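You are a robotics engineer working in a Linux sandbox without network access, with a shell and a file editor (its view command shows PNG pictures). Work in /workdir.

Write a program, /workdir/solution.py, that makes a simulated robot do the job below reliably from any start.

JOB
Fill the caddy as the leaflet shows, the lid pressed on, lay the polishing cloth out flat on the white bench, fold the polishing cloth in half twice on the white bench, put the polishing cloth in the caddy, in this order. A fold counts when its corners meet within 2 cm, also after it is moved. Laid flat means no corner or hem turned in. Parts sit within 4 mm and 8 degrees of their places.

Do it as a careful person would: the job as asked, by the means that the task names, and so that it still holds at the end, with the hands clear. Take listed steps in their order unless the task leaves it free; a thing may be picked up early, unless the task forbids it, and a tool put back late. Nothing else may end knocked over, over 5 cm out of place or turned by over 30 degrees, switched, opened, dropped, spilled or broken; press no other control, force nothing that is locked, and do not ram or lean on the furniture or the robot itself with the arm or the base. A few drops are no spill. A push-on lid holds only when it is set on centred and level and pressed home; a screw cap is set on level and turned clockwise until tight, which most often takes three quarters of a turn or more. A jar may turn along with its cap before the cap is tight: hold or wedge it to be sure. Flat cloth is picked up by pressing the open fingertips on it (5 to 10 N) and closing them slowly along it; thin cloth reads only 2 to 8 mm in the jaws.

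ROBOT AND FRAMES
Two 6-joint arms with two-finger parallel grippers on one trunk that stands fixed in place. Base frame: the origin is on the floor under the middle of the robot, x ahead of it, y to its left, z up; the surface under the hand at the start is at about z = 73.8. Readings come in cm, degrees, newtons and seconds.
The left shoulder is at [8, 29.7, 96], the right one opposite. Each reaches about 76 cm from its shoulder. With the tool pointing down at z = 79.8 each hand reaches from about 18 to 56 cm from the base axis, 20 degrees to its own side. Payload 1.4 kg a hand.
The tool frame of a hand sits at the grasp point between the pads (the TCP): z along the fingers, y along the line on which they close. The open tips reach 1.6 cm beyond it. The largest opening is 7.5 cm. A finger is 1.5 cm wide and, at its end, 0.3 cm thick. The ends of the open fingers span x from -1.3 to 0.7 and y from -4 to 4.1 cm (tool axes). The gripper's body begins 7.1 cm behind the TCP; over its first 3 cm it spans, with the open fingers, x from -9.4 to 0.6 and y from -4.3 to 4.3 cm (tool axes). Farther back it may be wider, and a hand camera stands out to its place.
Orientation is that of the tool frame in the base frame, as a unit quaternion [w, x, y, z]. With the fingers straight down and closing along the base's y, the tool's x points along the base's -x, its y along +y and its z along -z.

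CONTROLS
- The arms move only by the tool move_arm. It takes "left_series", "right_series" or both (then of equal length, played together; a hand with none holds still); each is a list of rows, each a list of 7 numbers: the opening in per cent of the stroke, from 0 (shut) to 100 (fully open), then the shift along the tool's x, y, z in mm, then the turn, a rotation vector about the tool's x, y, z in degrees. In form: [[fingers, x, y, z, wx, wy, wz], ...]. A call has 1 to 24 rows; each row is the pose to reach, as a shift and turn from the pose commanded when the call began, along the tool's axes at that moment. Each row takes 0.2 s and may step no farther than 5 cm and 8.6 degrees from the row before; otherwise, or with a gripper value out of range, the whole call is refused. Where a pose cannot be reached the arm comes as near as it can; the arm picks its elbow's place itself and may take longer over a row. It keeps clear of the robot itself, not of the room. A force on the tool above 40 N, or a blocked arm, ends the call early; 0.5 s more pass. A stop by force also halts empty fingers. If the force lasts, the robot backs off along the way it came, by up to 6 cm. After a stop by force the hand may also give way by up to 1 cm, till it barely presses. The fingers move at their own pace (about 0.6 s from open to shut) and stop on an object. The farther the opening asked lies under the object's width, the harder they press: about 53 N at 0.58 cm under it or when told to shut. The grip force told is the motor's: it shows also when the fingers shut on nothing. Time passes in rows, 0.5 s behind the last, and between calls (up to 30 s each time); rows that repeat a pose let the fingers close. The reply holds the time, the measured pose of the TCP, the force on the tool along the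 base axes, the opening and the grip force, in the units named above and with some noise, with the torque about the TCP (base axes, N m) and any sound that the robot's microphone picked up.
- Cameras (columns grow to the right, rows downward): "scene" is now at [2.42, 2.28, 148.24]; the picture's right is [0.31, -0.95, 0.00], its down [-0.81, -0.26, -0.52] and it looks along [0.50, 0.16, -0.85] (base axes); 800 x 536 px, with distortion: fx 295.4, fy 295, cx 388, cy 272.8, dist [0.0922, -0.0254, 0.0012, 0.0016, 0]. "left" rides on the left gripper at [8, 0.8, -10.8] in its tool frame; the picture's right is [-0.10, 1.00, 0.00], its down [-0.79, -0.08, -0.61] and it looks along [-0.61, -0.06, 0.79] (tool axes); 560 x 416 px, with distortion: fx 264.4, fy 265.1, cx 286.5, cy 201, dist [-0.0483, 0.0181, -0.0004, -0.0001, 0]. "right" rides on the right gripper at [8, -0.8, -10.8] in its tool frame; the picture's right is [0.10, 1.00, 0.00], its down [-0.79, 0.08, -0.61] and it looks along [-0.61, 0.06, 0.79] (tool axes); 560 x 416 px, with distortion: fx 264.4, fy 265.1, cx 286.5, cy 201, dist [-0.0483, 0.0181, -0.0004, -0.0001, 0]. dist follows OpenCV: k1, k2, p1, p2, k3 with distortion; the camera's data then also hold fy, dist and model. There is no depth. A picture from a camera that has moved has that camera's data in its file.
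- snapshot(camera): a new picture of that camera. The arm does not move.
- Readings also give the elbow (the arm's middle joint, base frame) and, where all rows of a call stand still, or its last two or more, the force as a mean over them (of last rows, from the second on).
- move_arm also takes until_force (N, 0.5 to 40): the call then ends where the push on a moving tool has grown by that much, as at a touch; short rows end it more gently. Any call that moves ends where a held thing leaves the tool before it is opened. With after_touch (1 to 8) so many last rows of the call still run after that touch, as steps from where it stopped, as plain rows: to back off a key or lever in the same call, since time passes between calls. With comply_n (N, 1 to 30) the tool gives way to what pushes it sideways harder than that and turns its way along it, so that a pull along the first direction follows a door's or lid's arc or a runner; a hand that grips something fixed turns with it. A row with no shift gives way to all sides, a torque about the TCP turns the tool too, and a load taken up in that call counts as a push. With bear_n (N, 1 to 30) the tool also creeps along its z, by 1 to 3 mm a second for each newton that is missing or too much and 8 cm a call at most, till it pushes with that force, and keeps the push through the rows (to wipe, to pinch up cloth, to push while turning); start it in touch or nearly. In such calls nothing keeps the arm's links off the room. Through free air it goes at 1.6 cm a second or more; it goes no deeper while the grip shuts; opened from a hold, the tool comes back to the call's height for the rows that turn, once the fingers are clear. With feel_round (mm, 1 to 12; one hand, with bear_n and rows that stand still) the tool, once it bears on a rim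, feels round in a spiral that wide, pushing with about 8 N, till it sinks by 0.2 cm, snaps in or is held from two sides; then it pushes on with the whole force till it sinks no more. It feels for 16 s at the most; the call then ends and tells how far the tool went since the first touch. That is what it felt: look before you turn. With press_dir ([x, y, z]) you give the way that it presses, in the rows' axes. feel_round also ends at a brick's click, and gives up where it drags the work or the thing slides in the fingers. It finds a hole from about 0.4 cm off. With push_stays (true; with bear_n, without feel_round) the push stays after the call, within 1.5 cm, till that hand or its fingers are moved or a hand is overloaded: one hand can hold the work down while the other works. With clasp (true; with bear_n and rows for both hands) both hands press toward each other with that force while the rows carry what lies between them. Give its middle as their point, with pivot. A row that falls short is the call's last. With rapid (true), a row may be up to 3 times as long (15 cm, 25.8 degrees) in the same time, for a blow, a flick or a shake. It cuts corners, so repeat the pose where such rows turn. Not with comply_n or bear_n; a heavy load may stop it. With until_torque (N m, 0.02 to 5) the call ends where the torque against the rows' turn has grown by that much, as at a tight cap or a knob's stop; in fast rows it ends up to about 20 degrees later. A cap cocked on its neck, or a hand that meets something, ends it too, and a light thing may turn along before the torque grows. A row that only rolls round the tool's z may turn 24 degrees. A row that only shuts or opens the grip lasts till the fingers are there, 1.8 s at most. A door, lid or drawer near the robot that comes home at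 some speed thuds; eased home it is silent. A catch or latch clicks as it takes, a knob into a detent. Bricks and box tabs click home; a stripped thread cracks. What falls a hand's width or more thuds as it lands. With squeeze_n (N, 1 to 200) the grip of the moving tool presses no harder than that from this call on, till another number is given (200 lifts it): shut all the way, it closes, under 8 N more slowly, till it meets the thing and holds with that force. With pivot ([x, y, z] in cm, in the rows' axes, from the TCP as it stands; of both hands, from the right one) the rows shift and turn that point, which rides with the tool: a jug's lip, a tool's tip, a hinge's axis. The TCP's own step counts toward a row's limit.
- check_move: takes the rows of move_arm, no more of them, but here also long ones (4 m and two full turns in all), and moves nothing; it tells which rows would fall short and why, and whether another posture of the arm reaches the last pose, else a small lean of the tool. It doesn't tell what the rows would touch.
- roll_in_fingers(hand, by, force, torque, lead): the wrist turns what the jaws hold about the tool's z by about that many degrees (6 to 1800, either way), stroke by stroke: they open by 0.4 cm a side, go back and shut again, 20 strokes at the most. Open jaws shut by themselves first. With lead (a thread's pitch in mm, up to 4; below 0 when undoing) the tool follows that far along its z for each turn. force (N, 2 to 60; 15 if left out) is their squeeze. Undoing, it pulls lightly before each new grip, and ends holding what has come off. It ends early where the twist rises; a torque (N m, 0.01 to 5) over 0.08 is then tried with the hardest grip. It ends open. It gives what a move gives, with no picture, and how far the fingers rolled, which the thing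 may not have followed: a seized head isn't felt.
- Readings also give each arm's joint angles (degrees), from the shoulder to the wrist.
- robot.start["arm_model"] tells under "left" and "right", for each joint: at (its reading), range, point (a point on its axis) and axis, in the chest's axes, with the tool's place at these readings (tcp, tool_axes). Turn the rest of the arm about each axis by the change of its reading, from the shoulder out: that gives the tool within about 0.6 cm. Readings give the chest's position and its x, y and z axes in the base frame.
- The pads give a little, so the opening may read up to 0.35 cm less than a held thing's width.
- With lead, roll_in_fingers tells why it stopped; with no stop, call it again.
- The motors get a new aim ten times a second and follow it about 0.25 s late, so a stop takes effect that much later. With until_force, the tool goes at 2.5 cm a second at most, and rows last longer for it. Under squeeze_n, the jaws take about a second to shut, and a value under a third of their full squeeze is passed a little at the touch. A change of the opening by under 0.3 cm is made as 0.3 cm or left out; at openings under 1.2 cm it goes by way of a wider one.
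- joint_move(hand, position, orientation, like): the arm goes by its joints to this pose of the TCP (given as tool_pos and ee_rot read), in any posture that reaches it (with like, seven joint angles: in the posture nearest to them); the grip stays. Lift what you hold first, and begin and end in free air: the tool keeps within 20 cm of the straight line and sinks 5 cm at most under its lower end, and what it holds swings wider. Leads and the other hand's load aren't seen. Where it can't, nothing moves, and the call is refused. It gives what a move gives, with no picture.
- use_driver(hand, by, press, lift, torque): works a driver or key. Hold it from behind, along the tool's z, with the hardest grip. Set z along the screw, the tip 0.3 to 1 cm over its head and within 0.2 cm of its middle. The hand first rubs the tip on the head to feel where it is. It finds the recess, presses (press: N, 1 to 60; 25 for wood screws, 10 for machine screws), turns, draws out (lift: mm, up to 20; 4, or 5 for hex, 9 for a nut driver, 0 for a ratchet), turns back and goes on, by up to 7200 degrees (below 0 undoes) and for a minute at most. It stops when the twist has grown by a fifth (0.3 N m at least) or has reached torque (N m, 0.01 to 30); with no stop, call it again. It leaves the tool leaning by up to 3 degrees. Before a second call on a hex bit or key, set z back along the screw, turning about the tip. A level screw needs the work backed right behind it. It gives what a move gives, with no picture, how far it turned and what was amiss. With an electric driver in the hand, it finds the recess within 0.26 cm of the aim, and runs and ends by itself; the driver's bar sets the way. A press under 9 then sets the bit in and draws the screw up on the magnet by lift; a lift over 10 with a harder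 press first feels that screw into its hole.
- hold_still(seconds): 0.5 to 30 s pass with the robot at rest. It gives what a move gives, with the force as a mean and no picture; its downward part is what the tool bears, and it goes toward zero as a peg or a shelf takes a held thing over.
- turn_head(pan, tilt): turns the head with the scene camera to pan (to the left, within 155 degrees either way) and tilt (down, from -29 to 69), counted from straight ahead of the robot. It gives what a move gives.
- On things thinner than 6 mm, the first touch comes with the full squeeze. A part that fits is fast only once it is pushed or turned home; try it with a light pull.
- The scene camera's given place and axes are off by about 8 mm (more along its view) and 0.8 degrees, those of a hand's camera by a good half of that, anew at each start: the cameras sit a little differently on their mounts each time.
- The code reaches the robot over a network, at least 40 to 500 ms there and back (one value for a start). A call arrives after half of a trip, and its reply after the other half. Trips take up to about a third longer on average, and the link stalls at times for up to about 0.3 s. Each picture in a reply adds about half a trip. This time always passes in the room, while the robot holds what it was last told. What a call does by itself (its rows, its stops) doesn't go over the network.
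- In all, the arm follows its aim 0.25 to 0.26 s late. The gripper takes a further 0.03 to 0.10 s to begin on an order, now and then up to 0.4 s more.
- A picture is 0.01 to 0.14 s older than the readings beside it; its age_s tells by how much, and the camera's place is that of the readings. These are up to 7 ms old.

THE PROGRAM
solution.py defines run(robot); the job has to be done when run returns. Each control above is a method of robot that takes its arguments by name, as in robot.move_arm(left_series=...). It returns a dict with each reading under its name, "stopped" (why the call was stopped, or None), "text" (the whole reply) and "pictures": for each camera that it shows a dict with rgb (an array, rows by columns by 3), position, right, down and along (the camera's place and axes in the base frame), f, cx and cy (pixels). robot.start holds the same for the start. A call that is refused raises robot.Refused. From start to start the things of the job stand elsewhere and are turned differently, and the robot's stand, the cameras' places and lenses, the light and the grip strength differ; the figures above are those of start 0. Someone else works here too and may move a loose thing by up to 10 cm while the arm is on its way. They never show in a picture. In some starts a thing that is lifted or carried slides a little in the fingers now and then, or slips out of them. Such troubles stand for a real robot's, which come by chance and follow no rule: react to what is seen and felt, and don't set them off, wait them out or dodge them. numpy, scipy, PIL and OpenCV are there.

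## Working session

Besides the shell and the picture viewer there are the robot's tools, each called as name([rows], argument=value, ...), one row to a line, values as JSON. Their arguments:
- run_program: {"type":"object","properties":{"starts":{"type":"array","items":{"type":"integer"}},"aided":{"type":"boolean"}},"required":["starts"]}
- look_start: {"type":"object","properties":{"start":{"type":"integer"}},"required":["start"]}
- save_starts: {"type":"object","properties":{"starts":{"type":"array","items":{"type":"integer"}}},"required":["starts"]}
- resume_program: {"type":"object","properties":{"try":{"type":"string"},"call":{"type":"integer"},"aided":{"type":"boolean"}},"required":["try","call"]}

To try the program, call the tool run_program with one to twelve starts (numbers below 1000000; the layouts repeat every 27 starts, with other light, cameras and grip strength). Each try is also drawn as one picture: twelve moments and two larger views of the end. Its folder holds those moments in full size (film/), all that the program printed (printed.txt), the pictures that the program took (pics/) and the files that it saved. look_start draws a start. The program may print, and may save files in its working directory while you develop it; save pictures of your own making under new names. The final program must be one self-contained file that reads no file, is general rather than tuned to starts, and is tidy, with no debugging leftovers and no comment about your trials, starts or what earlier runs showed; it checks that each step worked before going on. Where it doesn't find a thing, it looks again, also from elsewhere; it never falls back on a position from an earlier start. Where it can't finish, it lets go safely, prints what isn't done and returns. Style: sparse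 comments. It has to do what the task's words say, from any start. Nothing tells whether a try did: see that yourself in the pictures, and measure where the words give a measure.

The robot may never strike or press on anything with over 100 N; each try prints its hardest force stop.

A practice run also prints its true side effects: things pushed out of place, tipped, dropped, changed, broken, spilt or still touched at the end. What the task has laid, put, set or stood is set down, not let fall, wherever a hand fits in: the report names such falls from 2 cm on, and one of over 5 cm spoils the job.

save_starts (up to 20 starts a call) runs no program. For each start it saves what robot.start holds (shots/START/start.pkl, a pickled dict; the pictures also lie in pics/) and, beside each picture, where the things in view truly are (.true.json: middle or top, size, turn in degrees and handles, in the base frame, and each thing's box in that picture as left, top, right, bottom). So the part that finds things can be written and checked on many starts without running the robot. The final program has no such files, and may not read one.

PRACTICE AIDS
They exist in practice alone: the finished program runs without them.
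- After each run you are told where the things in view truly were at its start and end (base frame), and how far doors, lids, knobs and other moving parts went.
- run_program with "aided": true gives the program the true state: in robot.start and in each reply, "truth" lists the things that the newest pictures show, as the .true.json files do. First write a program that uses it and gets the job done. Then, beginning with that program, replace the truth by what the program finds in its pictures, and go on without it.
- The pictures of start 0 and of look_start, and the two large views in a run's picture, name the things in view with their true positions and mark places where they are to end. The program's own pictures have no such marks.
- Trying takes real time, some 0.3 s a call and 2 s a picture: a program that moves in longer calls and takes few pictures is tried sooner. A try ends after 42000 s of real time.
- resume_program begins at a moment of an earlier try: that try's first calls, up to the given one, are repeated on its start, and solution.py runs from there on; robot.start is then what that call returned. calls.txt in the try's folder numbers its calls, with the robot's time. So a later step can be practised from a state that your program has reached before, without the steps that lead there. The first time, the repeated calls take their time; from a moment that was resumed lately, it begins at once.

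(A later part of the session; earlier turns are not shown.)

```bash
cd /workdir/dev; cat hands.py outline.py job.py
```

```text
# ---------------------------------------------------------------- pinching and carrying cloth

PINCH_TILTS = (0, 12, -12, 24, 35, -24, 46, -35)
LEAST_GAP = 0.07
BANK = 50


def lowest_tip(R):
    """From the TCP to where the shut fingers would touch the bench."""
    tips = FINGER_OUTLINE[2:5] * [1, 0, 1] @ R.T
    weight = np.exp((tips[:, 2].min() - tips[:, 2]) / 0.25)
    return np.r_[(weight @ tips / weight.sum())[:2], tips[:, 2].min()]


def stance_at(point, azimuth, tilt=0.0, bank=0.0):
    return np.r_[point, azimuth, tilt, bank]


def moved(stance, shift):
    return np.r_[stance[:3] + shift, stance[3:]]


def gone_along(stance, corner, found):
    """The stance, gone along with a corner to where that was found."""
    offset = stance[:3] - corner.point
    return moved(stance, (found.at(offset @ corner.along, offset @ corner.inward) - stance[:3]) * LEVEL)


def drawn_back(stance):
    """From where the hand's camera has the spot in view."""
    return moved(stance, (UP - toward(stance[3]) * np.tan(np.radians(max(stance[4], 0)))) * 5.5)


def withdrawn(stance, outward):
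    return moved(stance, outward * 3.8 + UP * 2.0) * [1, 1, 1, 1, 1, 0.7]


class Pincher(Packer):
    """Works with stances: the fingertips' place, then the tool's azimuth, tilt and bank."""

    def reach(self, hand, stance):
        """Joint readings for a stance, and how far the fingers have to lean outward to get there."""
        ahead = heading(stance[:3] - arm_root(hand))
        axes = rot_z(np.clip(stance[3] - ahead, -118, 118)) @ rot_x(stance[5]) @ tool_axes(0, stance[4])

        def leaning(lean):
            R = rot_z(ahead) @ rot_y(-lean) @ axes
            T = pose(R, stance[:3] - lowest_tip(R))
            q = self.solve(hand, T, False)
            slack = np.minimum(q - JOINT_MIN - [0, 0, 12, 0, 0, 0], JOINT_MAX - q)[1:5].min()
            return q, 0.0 if slack > 2.5 else 0.01 + norm((self.world.tool(hand, q) - T)[:3, 3])

        misses = {}
        for lean in range(0, 100, 8):
            q, misses[lean] = leaning(lean)
            if not misses[lean]:
                for less in (4, 2, 1) if lean else ():
                    nearer, miss = leaning(lean - less)
                    q, lean = (q, lean) if miss else (nearer, lean - less)
                return q, lean
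        lean = min(misses, key=misses.get)
        return leaning(lean)[0], lean if misses[lean] < 0.1 else np.inf

    def tips(self, hand):
        tool = self.tool(hand)
        return tool[:3, 3] + lowest_tip(tool[:3, :3])

    def strain(self, hand, way, pinching):
        """How awkward it is for one arm to pass through these stances, and its joint readings on the way."""
        qs, cost = [], 0.0
        for stance in [*way, withdrawn(way[-1], -np.sign(way[-1, 5]) * left_of(toward(way[-1, 3])))]:
            q, lean = self.reach(hand, stance)
            low = stance[2] < self.world.level + 2.5
            twisted = max(abs(stance[3] - heading(stance[:3] - arm_root(hand))), abs(q[5]) + 2, 100) - 100
            if np.isinf(lean) or (low and twisted > 17) or (pinching and not qs and lean > 3):
                return np.inf, None
            qs.append(q)
            cost += (lean / (35 if low else 200)) ** 2 + (twisted / (25 if low else 60)) ** 2
        room = self.room(hand, qs, 1.5 if way[-1, 5] else 4.0, skip=[OTHER[hand], "cloth"]).min()
        return cost + 6 * max(0, 1 - room) if room > 0.2 else np.inf, qs

    def choose(self, ways, leeway, pinching=True, flip=0.0):
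        """Turns each hand within the leeway, and tilts it, so that its way can be gone. Gives (cost, ways)."""
        found = {}
        for hand, way in ways.items():
            way, found[hand] = np.array(way), []
            roll = way[0, 3] - heading(way[0, :3] - arm_root(hand))
            trials = [(2 * (off / leeway) ** 2 + ((tilt - way[0, 4]) / 45) ** 2 + flip * turn / 180 + 8 * (1 - bank / BANK) ** 1.5,
                       off, turn, tilt, bank)
                      for off in np.linspace(-leeway, leeway, 9 if leeway > 30 else 5) for turn in (0, 180)[:1 + pinching]
                      for tilt in PINCH_TILTS for bank in (BANK, 40, 30, 15)[:4 if way[-1, 5] else 1]]
            for cost, off, turn, tilt, bank in sorted(trials):
                azimuths = way[:, 3] + (wrap(roll + off + turn) - roll if pinching else off)
                trial = np.c_[way[:, :3], azimuths, [tilt] * len(way), np.clip(way[:, 5], -bank, bank) * (-1 if turn else 1)]
                strain, qs = self.strain(hand, trial, pinching)
                if strain < np.inf:
                    found[hand].append((cost + strain, {hand: trial}, [arm_balls(hand, q) for q in qs]))
                if len(found[hand]) >= 16 * len(ways):
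                    break
            if not found[hand]:
                return np.inf, None
        if len(ways) == 1:
            return min(found[hand], key=lambda option: option[0])[:2]
        best = (np.inf, None)
        for a, b in sorted(itertools.product(*found.values()), key=lambda pair: pair[0][0] + pair[1][0]):
            if a[0] + b[0] < best[0]:
                between = min(map(apart, a[2], b[2]))
                cost = a[0] + b[0] + 0.3 * max(0, 8 - between) ** 2
                if between > 5.6 and cost < best[0]:
                    best = (cost, {**a[1], **b[1]})
        return best

    def carry(self, ways, step=2.0, free=False):
        """Takes the hands together through their stances."""
        rows = {hand: [] for hand in ways}
        for goals in zip(*ways.values()):
            changes = np.array([goal - self.stance[hand] for hand, goal in zip(ways, goals)])
            count = int(max(norm(changes[:, :3]).max() / step, np.abs(changes[:, 3:]).max() / 6)) + 1
            for hand, goal in zip(ways, goals):
                between = np.linspace(self.stance[hand], goal, count + 1)[1:]
                rows[hand] += [(self.reach(hand, stance)[0], self.grip[hand]) for stance in between]
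                self.stance[hand] = goal
        for _ in range(3):
            why = self.follow(rows, free)
            if not why or "left the tool" not in why:
                break
            done = np.argmin(sum(norm(np.array([q for q, _ in rows[hand]]) - self.q[hand]) for hand in ways))
            rows = {hand: series[done:] for hand, series in rows.items()}
        return why

    def hover(self, hand, stance, opening):
        self.stance[hand] = drawn_back(stance)
        if self.travel(hand, self.reach(hand, self.stance[hand])[0], opening):
            raise Slip(f"the {hand} hand didn't get to the cloth")

    def touch(self, hand, stance, force):
        """Sets the fingertips down and presses on."""
        self.carry({hand: [moved(stance, UP * 3), moved(stance, UP * 1.4)]}, 1.2, free=True)
        dbg("touch", self, hand, self.tips(hand) - self.stance[hand][:3])
        if norm((self.tips(hand) - stance[:3]) * LEVEL) > 0.2:
            self.carry({hand: [moved(stance, UP * 1.1)]}, free=True)
        self.carry({hand: [stance]}, 0.5)
        for _ in range(3):
            q = self.reach(hand, stance)[0]
            self.play({hand: [(self.pushing(hand, q, -UP * force), self.grip[hand])] * 2})
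            sunk = stance[2] - self.tips(hand)[2]
            if sunk < 0.2:
                break
            stance = moved(stance, -UP * sunk)
        dbg("touch", self, hand, self.tips(hand) - self.stance[hand][:3])

    def pinch(self, hand, stance, inward, grip):
        """Closes the jaws part way on the bench, so that the cloth's edge rides up the outer finger, and shuts them in the air."""
        self.touch(hand, stance, grip.force)
        self.play({hand: [(self.order[hand], gap) for gap in np.linspace(self.grip[hand], grip.half, 6)[1:]]}, squeeze_n=7)
        dbg("half", self, hand)
        self.carry({hand: [moved(stance, (UP + inward * 0.75) * grip.lift)]}, 1.0)
        self.jaws(hand, 0.0)
        self.carry({hand: [moved(stance, UP * 2 + inward * 1.5)]}, 1.0)
        dbg("pinch", self, hand, self.gap(hand), stance[3:])

    def has_cloth(self, hand):
        return self.grip[hand] == 0 and self.gap(hand) > LEAST_GAP

    def let_go(self, hands, outward):
        """Opens the jaws wide and draws them off the cloth's edge."""
        self.play({hand: [(self.order[hand], 4.0)] * 2 for hand in hands})
        ends = {hand: withdrawn(self.stance[hand], outward) for hand in hands}
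        self.carry({hand: [end, np.r_[moved(end, UP * 5 - outward * 2)[:5], 0]] for hand, end in ends.items()}, 1.0)

    def make_way(self, hand, way):
        self.park([OTHER[hand]], passing=[self.reach(hand, stance)[0] for stance in way])


# ---------------------------------------------------------------- the cloth's outline

CLOTH_SIDE = 29.7
LEVEL = np.array([1.0, 1.0, 0.0])


def left_of(v):
    return np.cross(UP, v)


class Vertex:
    """A tip of the outline; square tells how much it looks like a free corner of the cloth."""

    def __init__(self, index, point, inward, square):
        self.index, self.point, self.inward, self.square = index, point, inward, square


class Corner:
    """A square corner, with the ways along one of its hems and inward from that hem."""

    def __init__(self, point, along, inward):
        self.point, self.along, self.inward = point, along, inward
        self.diagonal = unit(along + inward)

    def at(self, along, inward, up=0.0):
        return self.point + self.along * along + self.inward * inward + UP * up

    def turned(self):
        return Corner(self.point, self.inward, self.along)


class Outline:
    """The cloth's rim in one picture, laid onto a level plane; it runs anticlockwise."""

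    CELL, STEP = 0.125, 0.25

    def __init__(self, view, plane, half, bare):
        self.plane, self.half = plane, np.array(half, float)
        grid = plane_grid(plane, half, self.CELL)
        px = view.project(grid)
        self.known = view.shows(px) & (apply(inv(view.T), grid)[..., 2] > 1) & (sample(np.float32(bare), px) > 0.5)
        r, g, b = cv2.split(view.smooth / view.white.astype(np.float32))
        rich = (np.minimum(r, g) - b) / (0.5 * (r + g) + 0.04)
        rough = cloth_mask(view, bare & view.clear)
        full = np.median(rich[rough]) if rough.any() else 1.0
        near = cv2.dilate(np.uint8(rough), np.ones((5, 5), np.uint8))
        self.mask = ndimage.binary_fill_holes((sample(rich * near, px) > 0.42 * full) & self.known)
        shade = np.log(sample(r + g, px) + 0.05)
        self.relief = ndimage.gaussian_gradient_magnitude(shade, 1.5) / self.CELL
        self.area = self.mask.sum() * self.CELL ** 2
        self.inside = cv2.distanceTransform(np.uint8(np.pad(self.known, 1)), cv2.DIST_L2, 3)[1:-1, 1:-1] * self.CELL
        rims = cv2.findContours(np.uint8(self.mask), cv2.RETR_EXTERNAL, cv2.CHAIN_APPROX_NONE)[0]
        self.rims = [self.trace(rim) for rim in sorted(rims, key=cv2.contourArea, reverse=True) if len(rim) > 50]
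        self.points, self.seen = self.rims[0] if self.rims else (np.zeros((0, 3)), np.zeros(0, bool))

    def trace(self, rim):
        cells = rim[::-1 if cv2.contourArea(rim, True) > 0 else 1, 0, ::-1].astype(float)
        cells = ndimage.gaussian_filter1d(cells, 1.2, axis=0, mode="wrap")
        run = np.r_[0, np.cumsum(norm(np.diff(cells, axis=0)))] * self.CELL
        cells = np.column_stack([np.interp(np.arange(0, run[-1], self.STEP), run, c) for c in cells.T])
        return self.place(cells), sample(self.inside, cells[:, ::-1]) > 0.4

    def place(self, cells):
        return apply(self.plane, np.c_[cells * self.CELL - self.half, np.zeros(len(cells))])

    def cells(self, points):
        return ((apply(inv(self.plane), points)[..., :2] + self.half) / self.CELL)[..., ::-1]

    def share(self, points):
        """How many of these points show, and how many of those show cloth, as shares."""
        px = self.cells(points)
        known = sample(self.inside, px) > 0.2
        return known.mean(), (sample(np.float32(self.mask), px) * known).sum() / max(known.sum(), 1)

    def stretch(self, index, first, last):
        return self.points[(index + np.arange(round(first / self.STEP), round(last / self.STEP) + 1)) % len(self.points)]

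    def vertices(self):
        P, found = self.points, []
        legs = [unit(np.roll(P, -k * 10, 0) - P) for k in (1, -1)]
        bend = np.degrees(np.arctan2(np.cross(legs[0], legs[1])[:, 2], (legs[0] * legs[1]).sum(1))) % 360
        for i in np.flatnonzero((bend == ndimage.minimum_filter1d(bend, 17, mode="wrap")) & (bend < 145) & self.seen):
            ahead, behind = self.stretch(i, 0.75, 6), self.stretch(i, -6, -0.75)[::-1]
            ways = [unit(leg[-1] - leg[0]) for leg in (ahead, behind)]
            crooked = max(np.abs((leg - leg[0]) @ left_of(way)).max() for leg, way in zip((ahead, behind), ways))
            angle = np.degrees(np.arccos(ways[0] @ ways[1]))
            flaws = ((angle - 90) / 16) ** 2 + ((bend[i] - 94) / 18) ** 2 + (crooked / 0.4) ** 2
            found.append(Vertex(i, P[i], unit(legs[0][i] + legs[1][i]), 1 / (1 + flaws)))
        return found

    def bulge(self, a, b):
        """How far the rim strays from the straight line between two vertices."""
        count = len(self.points)
        between = self.points[(a.index + np.linspace(0, wrap(b.index - a.index, count), 40).astype(int)) % count]
        return np.abs((between - a.point) @ left_of(unit(b.point - a.point))).max()

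    def quad(self):
        """The corners, anticlockwise, of the four straight sides that fit the rim best."""
        P, normals, offsets = self.points, [], []
        way = unit(np.roll(P, -8, 0) - np.roll(P, 8, 0))
        yaw = np.degrees(np.angle(np.exp(4j * np.arctan2(way[:, 1], way[:, 0])).sum())) / 4
        for along in map(toward, yaw + np.arange(0, 360, 90)):
            x, y = (P[way @ along >= min(0.8, np.sort(way @ along)[-3])] @ axis for axis in (along, left_of(along)))
            slope, offset = 0.0, np.median(y)
            for scale in (1.0, 0.5, 0.3):
                slope, offset = np.polyfit(x, y, 1, w=1 / np.hypot(scale, y - slope * x - offset))
            normals.append((left_of(along) - slope * along)[:2])
            offsets.append(offset)
        return np.array([np.r_[np.linalg.pinv([normals[k - 1], normals[k]]) @ [offsets[k - 1], offsets[k]], P[0, 2]] for k in range(4)])

    def hems(self):
        """Each side's two corners, anticlockwise."""
        quad = self.quad()
        return [(Corner(a, unit(b - a), left_of(unit(b - a))), Corner(b, unit(a - b), left_of(unit(b - a))))
                for a, b in zip(quad, np.roll(quad, -1, 0))]

    def hem(self, side):
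        return min(self.hems(), key=lambda ends: ends[0].inward @ side)

    def lack(self, corner):
        """How far the cloth stays behind a square corner, along its diagonal."""
        return min(((P - corner.point) @ corner.diagonal).min() for P, _ in self.rims)

    def stray(self, a, b):
        """How far the rim strays from the side between two corners, apart from its ends."""
        run, off = np.array([a.along, a.inward]) @ (self.points - a.point).T
        return np.abs(off[(run > 5.5) & (run < norm(a.point - b.point) - 5.5) & (off < 7)]).max(initial=0)

    def ruffle(self, a, b):
        """How much a ridge or edge shows along the inside of a side, as where the hem is turned in."""
        band = np.array([[a.at(run, off) for off in np.arange(1.2, 6, 0.2)] for run in np.linspace(3, norm(a.point - b.point) - 3, 30)])
        return np.median(sample(self.relief, self.cells(band)).max(1))

    def flaw(self, sides):
        """Over 1 if this isn't the cloth halved once toward each of the sides, or spread out but for its corners."""
        hems = self.hems()
        wrong = [norm(a.point - b.point) - CLOTH_SIDE / (1 + any(abs(a.along @ side) > 0.7 for side in sides)) for a, b in hems]
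        lack, stray = max(self.lack(a) for a, _ in hems), max(self.stray(a, b) for a, b in hems)
        dbg("flaw", self, wrong, lack, stray)
        return max(np.abs(wrong).max() / 1.3, lack / (1.5 if sides else 3.6), stray / 1.3)

    def tip(self, point, inward, within=3.5):
        """The outermost seen point of the rim near this one, or None."""
        best = None
        for P, seen in self.rims:
            depth = (P - point) @ inward
            peak = depth == ndimage.minimum_filter1d(depth, 17, mode="wrap")
            for p in P[peak & ndimage.minimum_filter1d(seen, 3, mode="wrap") & (norm((P - point) * LEVEL) < within)]:
                best = p if best is None or norm(p - point) < norm(best - point) else best
        return best

    def corner(self, near, width=None):
        """Finds a square corner again by its hem and the edges that show at the hem's ends; or gives None."""
        if not self.rims:
            return None
        P = np.vstack([P[seen] for P, seen in self.rims])
        N = np.vstack([left_of(unit(np.roll(P, -3, 0) - np.roll(P, 3, 0)))[seen] for P, seen in self.rims])
        for band in (6.0, 3.5, 2.0, 1.0, 0.6, 0.5):
            edges = [near, near.turned()] + ([Corner(near.at(width, 0), near.inward, -near.along)] if width else [])
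            rows, misses = [np.diag([0.05, 0.05, 6.0])], [np.zeros(3)]
            for edge in edges:
                run, off = np.array([edge.along, edge.inward]) @ (P - edge.point).T
                on = (np.abs(off) < band) & (N @ edge.inward > 0.9) & (run > 1 - band)
                on &= run < (9 if not width else width if edge is near else 5)
                on &= on.sum() >= 5
                if edge is near and not on.any():
                    return None
                weight = 1 / np.hypot(1, run[on] / 4) / np.hypot(1, 3 * off[on] / band) / (1 if edge.point is near.point else 2)
                turn = left_of(P[on] - near.point) @ edge.inward
                rows.append(np.c_[np.tile(edge.inward[:2], (on.sum(), 1)), turn] * weight[:, None])
                misses.append(off[on] * weight)
            dx, dy, turn = np.linalg.lstsq(np.vstack(rows), np.concatenate(misses), rcond=None)[0]
            near = Corner(near.point + [dx, dy, 0], *np.array([near.along, near.inward]) @ rot_z(np.degrees(turn)).T)
        return near


# ---------------------------------------------------------------- the job

def run(robot):
    rig = Folder(robot)
    undone = list(PARTS) + ["cloth"]
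    try:
        rig.find_room()
        for hand in HANDS:
            rig.calibrate(hand)
        for name in PARTS:
            rig.fit(name)
            dbg("stage", rig, name)
            undone.remove(name)
        rig.pack_cloth()
        undone.remove("cloth")
    except (Trouble, robot.Refused) as trouble:
        print(f"Stopped, as {trouble}. Not packed: {', '.join(undone)}.")
        with contextlib.suppress(Trouble, robot.Refused):
            for hand in HANDS:
                rig.unload(hand)
            rig.put_down()
    if "bench" in rig.world.slot:
        rig.park()
    dbg("end", rig)
```

```bash
cd /workdir/dev; cat body.py cdbg.py opt.py
```

```text
# ---------------------------------------------------------------- the robot's body

STROKE = 7.5
FINGER_OUTLINE = np.array([[0.77, 1.96, -4.86], [0.7, 0.67, -1.58], [0.64, 0.13, 1.55], [0.0, 0, 1.37],
                           [-0.65, 0, 1.26], [-2.12, 0, -0.54], [-4.02, 0, -3.57]])
FINGER_BODY = np.array([[x, y, z] for z, far, thick in (
    (1.4, -0.65, 0.3), (0.6, -1.25, 0.4), (-0.3, -2.0, 0.5), (-1.3, -2.6, 0.7), (-2.4, -3.3, 1.05),
    (-3.6, -4.05, 1.5), (-5.2, -5.1, 2.15), (-7.1, -6.2, 2.3))
    for x in np.linspace(0.72, far, 3 if z > -2 else 5) for y in (0, thick)])
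FINGER_SLIDE = np.vstack([rectangle([-4.3, 0.3, z], [5.1, 2.2]) for z in (-6.8, -9.5)])
PALM = np.array([[x, y, z] for x in np.linspace(-9.4, 0.7, 6) for y in np.linspace(-4.3, 4.3, 5)
                 for z in (-6.9, -10.2) if z > -8 or abs(y) > 4])
CAMERA_SIZE = 1.6
SHELF = Box([23.5, 81, 4])
SHELF_AT = np.array([3.5, 0, 85.6])
BALL = unit([[a, b, c] for a in (-1, 0, 1) for b in (-1, 0, 1) for c in (-1, 0, 1) if a or b or c])


def both_fingers(points, gap):
    return [(points + [0, gap / 2, 0]) * [1, s, 1] for s in (1, -1)]


def gripper_parts(gap):
    return both_fingers(FINGER_BODY, gap) + both_fingers(FINGER_SLIDE, gap) + [PALM]


def tip_drop(R, gap=0.0):
    """How far the lowest point of the fingers lies below the TCP."""
    return -(np.vstack(both_fingers(FINGER_OUTLINE[2:], gap)) @ R[2, :3]).min()


def limbs(hand, q):
    """Upper arm, elbow, forearm, wrist, motor, camera stalk and camera as (end, end, radius)."""
    T, (shoulder, elbow, fore, wrist) = chain(hand, q)
    bend = elbow + rot_z(q[0]) @ rot_y(q[1] + q[2] - 90) @ [5, 0, 5.5]
    motor, foot, lens = apply(T, [[-4.4, 0, -11], [-2, 0, -12.5], [8.6, 0.8 * SIDE[hand], -11.6]])
    return [(shoulder, elbow, 4.2), (elbow, bend, 5.4), (bend, fore, 4.6), (fore, wrist, 4.8),
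            (wrist, motor, 3.4), (foot, lens, 0.8), (lens, lens, CAMERA_SIZE)]


def limb_balls(hand, q):
    a, b, radius = (np.array(v) for v in zip(*limbs(hand, q)))
    t = np.linspace(0, 1, 5)[:, None]
    return (a[:, None] + t * (b - a)[:, None]).reshape(-1, 3), np.repeat(radius, len(t))


def arm_balls(hand, q):
    centres, radii = limb_balls(hand, q)
    return np.c_[np.vstack([centres, apply(fk(hand, q), [[-4.4, 0, -8], [-1, 0, -2]])]), np.r_[radii, 5.5, 2.5]]


def apart(a, b):
    return (spatial.distance.cdist(a[:, :3], b[:, :3]) - a[:, 3:] - b[:, 3]).min()


def row_share(hand, a, b):
    """The step between two sets of joint readings, as a share of the longest row."""
    step = untwist(inv(fk(hand, a)) @ fk(hand, b))
    return max(norm(step[:3]) / 5.0, norm(step[3:]) / 8.6)


class Trouble(Exception):
    """The job can't go on."""


class Slip(Trouble):
    """A step went wrong and may be tried again."""


class Blocked(Slip):
    """A step can't be done with things lying as they do."""


class Arms:
    """Drives the soft joints. Friction makes each trail its order by a slack, which is learnt on the way."""

    STIFFNESS = np.array([1.3, 1.25, 1.3, 0.37, 0.25, 0.25])

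    def __init__(self, robot):
        self.robot = robot
        self.q, self.heard = {}, []
        self.read(robot.start)
        self.order = dict(self.q)
        self.synced = dict.fromkeys(HANDS, False)
        self.way = {hand: np.zeros(6) for hand in HANDS}
        self.lag = {hand: np.c_[np.zeros(6), [0.26, 0.88, 0.56, 0.5, 0.48, 0.38]] for hand in HANDS}
        self.doubt = {hand: np.tile(np.diag([0.1, 0.02]), (6, 1, 1)) for hand in HANDS}
        self.grip = {hand: self.gap(hand) if self.state[hand + "_finger_force"] < 5 else 0.0 for hand in HANDS}

    def read(self, reply):
        if "left_tool_pos" in reply:
            self.state = reply
            for hand in HANDS:
                R = Rotation.from_quat(np.roll(reply[hand + "_ee_rot"], -1)).as_matrix()
                self.q[hand] = ik(hand, pose(R, reply[hand + "_tool_pos"]), False)
        if reply.get("heard"):
            self.heard.append(str(reply["heard"]))
        return reply

    def gap(self, hand):
        return self.state[hand + "_finger_gap"]

    def sync(self, hand):
        """Makes the commanded pose a known one; for a hand in free air."""
        if not self.synced[hand]:
            q = self.q[hand]
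            T = fk(hand, q)
            try:
                reply = self.robot.joint_move(hand=hand, position=T[:3, 3].tolist(),
                                              orientation=np.roll(Rotation.from_matrix(T[:3, :3]).as_quat(), 1).tolist())
            except self.robot.Refused:
                return
            self.read(reply)
            self.order[hand], self.way[hand], self.synced[hand] = q, np.zeros(6), not reply["stopped"]
            self.lag[hand][:, 0] = 0

    def play(self, orders, **options):
        """Plays each hand's (joint orders, opening) rows together. Gives why they ended early, if so."""
        rows = {hand: [(self.order[hand], self.grip[hand])] for hand in orders}
        for k in range(max(map(len, orders.values()))):
            goal = {hand: series[min(k, len(series) - 1)] for hand, series in orders.items()}
            for count in itertools.count(2):
                steps = {hand: np.linspace(rows[hand][-1][0], goal[hand][0], count) for hand in orders}
                if all(row_share(hand, a, b) < 0.93 for hand, qs in steps.items() for a, b in zip(qs, qs[1:])):
                    break
            for hand, qs in steps.items():
                rows[hand] += [(q, goal[hand][1]) for q in qs[1:]]
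        scale = np.repeat([10, 1], 3)
        for first in range(1, max(map(len, rows.values())), 24):
            series = {}
            for hand in orders:
                back = inv(fk(hand, self.order[hand]))
                part = rows[hand][first:first + 24]
                series[hand + "_series"] = [
                    np.r_[np.clip(100 * grip / STROKE, 0, 100), untwist(back @ fk(hand, q)) * scale].tolist()
                    for q, grip in part]
                self.order[hand], self.grip[hand] = part[-1]
            reply = self.read(self.robot.move_arm(**series, **options))
            why = reply["stopped"] or next((f"short: {v}" for k, v in reply.items() if "out of reach" in k), None)
            if why:
                self.synced = dict.fromkeys(HANDS, False)
                for hand in orders:
                    self.order[hand], self.way[hand] = self.q[hand], np.zeros(6)
                return why
        return None

    def follow(self, paths, free=True, **options):
        """Makes the joints themselves follow the rows; learns from where they end up if the hand is free."""
        orders, moved, start = {}, {}, dict(self.q)
        for hand, path in paths.items():
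            at, (sag, slack) = self.q[hand], self.lag[hand].T
            orders[hand], moved[hand] = [], np.zeros(6, bool)
            for q, grip in path:
                going = np.abs(q - at) > 0.04
                self.way[hand] = np.where(going, np.sign(q - at), self.way[hand])
                at = np.where(going, q, at)
                moved[hand] |= going
                orders[hand].append((at + sag + self.way[hand] * slack * np.where(moved[hand], 1, 0.7), grip))
        why = self.play(orders, **options)
        for hand, path in paths.items() if free and not why else []:
            miss, P = path[-1][0] - self.q[hand], self.doubt[hand]
            drift = 0.012 + min(0.003 * norm(self.q[hand] - start[hand]), 0.08) if self.synced[hand] else 1.0
            P += np.array([0.3, 1, 1, 1, 0.4, 0.4])[:, None, None] * np.diag([drift, 0.0003])
            H = np.c_[np.ones(6), self.way[hand]] * moved[hand][:, None]
            spread = (P @ H[..., None])[..., 0]
            gain = spread / ((spread * H).sum(1, keepdims=True) + 0.04 + 0.2 * (self.q[hand][2] < 40))
            self.lag[hand] = np.clip(self.lag[hand] + gain * np.clip(miss, -2.5, 2.5)[:, None], [-3, 0], [3, 1.5])
            self.synced[hand] &= np.abs(miss).max() < 4
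            P -= gain[..., None] * spread[:, None]
        dbg("follow", self, paths, why)
        return why

    def pushing(self, hand, q, force):
        """The orders with which the tool, held at q, pushes with this force."""
        torque = np.degrees(jacobian(hand, q)[:3].T) @ force / 100
        sag, slack = self.lag[hand].T
        return q + sag + torque / self.STIFFNESS + slack * np.clip(torque / self.STIFFNESS, -1, 1) * 0.6


def _DL(rig, p):
    a = apply(inv(rig.bench), p); return np.round(np.stack([a[..., 0] + BENCH_HALF[0], BENCH_HALF[1] - a[..., 1], a[..., 2]], -1), 1)
def _corners(rig):
    c = _D.truth.get('polishing cloth')
    if not c or 'own_corners' not in c: return None
    return np.array(c['own_corners']) + apply(rig.world.place('caddy'), UP * 1.5) - _D.truth['caddy']['centre']
def _meet(P):
    if P is None: return ''
    D = spatial.distance.cdist(P, P)
    return 'MEET %s all %.1f xy %.1f' % (np.round(min([D[0, 1], D[2, 3]], [D[0, 3], D[1, 2]], key=max), 1), D.max(), spatial.distance.pdist(P[:, :2]).max())
def dbg_flaw(o, *m): o.measures = m
def dbg_cloth(rig, o, sides):
    v = _D.view; S = 6
    d, l = np.meshgrid(np.arange(47, -3, -1 / S), np.arange(-1, 64, 1 / S), indexing='ij')
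    im = sample(v.rgb, v.project(apply(rig.bench, np.stack([d - BENCH_HALF[0], BENCH_HALF[1] - l, 0 * d], -1))))
    def px(p): a = _DL(rig, v.at_height(v.project(p), rig.world.level)); return np.array([int((a[1] + 1) * S), int((47 - a[0]) * S)])
    for t in o.vertices(): cv2.putText(im, '%.0f' % (100 * t.square), tuple(px(t.point - t.inward * 2) + [-8, 4]), 0, 0.45, (255, 0, 0), 1)
    P = _corners(rig); f = o.flaw(sides)
    for k, p in enumerate(P if P is not None else []):
        cv2.circle(im, tuple(px(p)), 2, (0, 0, 255), -1); cv2.putText(im, str(k), tuple(px(p) + [3, -3]), 0, 0.4, (0, 0, 255), 1)
    dbg('image', rig, 'top', im)
    say('CLOTH', len(sides), 'area %.2f' % (o.area / CLOTH_SIDE ** 2), 'flaw', float(f), *[np.round(m, 1) for m in o.measures if f < 3], *(('open', _D.truth['polishing cloth']['lies_open'], np.round(P[:, 2] - rig.world.level, 1) if f < 3 else '', _meet(P) if sides else '') if P is not None else ()))
    if f < 1.5 or not getattr(_D, 'once', 0): _D.once = 1; dbg('stage', rig, 's%d' % _D.calls); _D.notes.pop()
    _D.notes.append('%s%.0f' % ('aFG'[len(sides)], 100 * o.area / CLOTH_SIDE ** 2))
    _D.n = getattr(_D, 'n', 0) + 1
    if _D.n > globals().get('MAXN', 99) or (globals().get('STRICT') and sides and f > 1): raise KeyError('enough')
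def dbg_close(rig, v, o): o.view = v
def dbg_corner(rig, o, c, f):
    im = sample(o.view.rgb, o.view.project(plane_grid(o.plane, o.half, o.CELL)))
    def px(p): return tuple(np.round((apply(inv(o.plane), p)[:2] + o.half) / o.CELL).astype(int)[::-1].tolist())
    cv2.circle(im, px(c.point), 2, (255, 0, 0), -1)
    for leg in (f.along, f.inward) if f else []: cv2.line(im, px(f.point), px(f.point + 6 * leg), (0, 0, 255), 1)
    P = _corners(rig); b = ''; A = np.array([c.along, c.inward, UP])
    if P is not None and f:
        low = P[P[:, 2] < rig.world.level + 2.5]; b = (f.point - low[np.argmin(norm((low - f.point) * LEVEL))]) if len(low) else np.zeros(3)
        _D.bias = {**getattr(_D, 'bias', {}), o.view.hand: b * LEVEL * (norm(b * LEVEL) < 2)}; b = np.round(A @ b, 1)
    say('  corner', f and np.round(A @ (f.point - c.point), 1)[:2], 'seen-true', b)
    cv2.imwrite('k%03d.jpg' % _D.calls, im[::-1, ::-1, ::-1])
def dbg_hold(rig, value, cost, hold): say('  hold', float(value), float(cost), *['%s %s %.2f' % (h[0], _DL(rig, t.point)[:2], getattr(t, 'square', 9)) for h, t in hold.items()])
def _ways(rig, ways): return ['%s %s>%s roll %.0f>%.0f tilt %d bank %d lean %s' % (h[0], *[_DL(rig, s[:3])[:2].round().astype(int) for s in w[[0, -1]]], *[s[3] - heading(s[:3] - arm_root(h)) for s in w[[0, -1]]], w[0, 4], w[-1, 5], rig.reach(h, w[-1])[1]) for h, w in (ways or {}).items()]
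def dbg_lay(rig, cost, ways): say('  lay', float(cost), *_ways(rig, ways))
def dbg_half(rig, h): _D.half = '%.1f/%.0f' % (rig.gap(h), rig.state[h + '_finger_force'])
def dbg_pinch(rig, h, gap, s): say('  pinch', h, _D.half, gap, s.round()); _D.pinches = getattr(_D, 'pinches', []) + [gap]
def _fmt(v): return '[' + ' '.join('%.1f' % x for x in v) + ']'
def dbg_mates(rig, mates): _D.mates = mates
def dbg_down(rig, mates):
    _D.mates = mates = mates or _D.mates
    for h, m in mates.items() if globals().get('DOWN') else []:
        v = rig.look(h); cv2.imwrite('p%03d.jpg' % _D.calls, v.rgb[:, :, ::-1]); P = _corners(rig); t = rig.tips(h); A = np.array([m.along, m.inward, UP])
        if P is None: continue
        near = [k for k in range(4) if norm((P[k] - t) * LEVEL) < 11 and P[k, 2] > t[2] - 14]
        say('  DOWN', h[0], 'z %.1f' % (t[2] - rig.world.level), rig.gap(h), *['%d%s' % (k, np.round(A @ (P[k] + getattr(_D, 'bias', {}).get(h, 0) - rig.grounded(t)), 1)) for k in near], _meet(P) if len(near) > 1 else '')
def dbg_end(rig):
    rig.look(); say('END', _meet(_corners(rig))); _D.notes.append(_meet(_corners(rig)))
def dbg_tell(rig, tag, azimuth, hands):
    if not globals().get('DOWN'): return
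    for h in hands: v = rig.look(h); cv2.imwrite('m%03d.jpg' % _D.calls, v.rgb[:, :, ::-1])
    P = _corners(rig); A = np.array([toward(azimuth + 90), toward(azimuth), UP])
    if P is not None: say('T', tag, *['%.2f' % rig.gap(h) for h in HANDS], *[_fmt(A @ (p - rig.grounded(P.mean(0)))) for p in P], _meet(P))
def dbg_lack(rig, lack):
    P = _corners(rig); say('  lack', lack, *(['D %.1f/%.1f z' % (norm((P[0] - P[2])[:2]), norm((P[1] - P[3])[:2])), _fmt(P[:, 2] - rig.world.level), np.argmin(norm(P - rig.tips(_D.view.hand)))] if P is not None else []))

MAXN = 20; DOWN = 1; LIMIT = 7000
```

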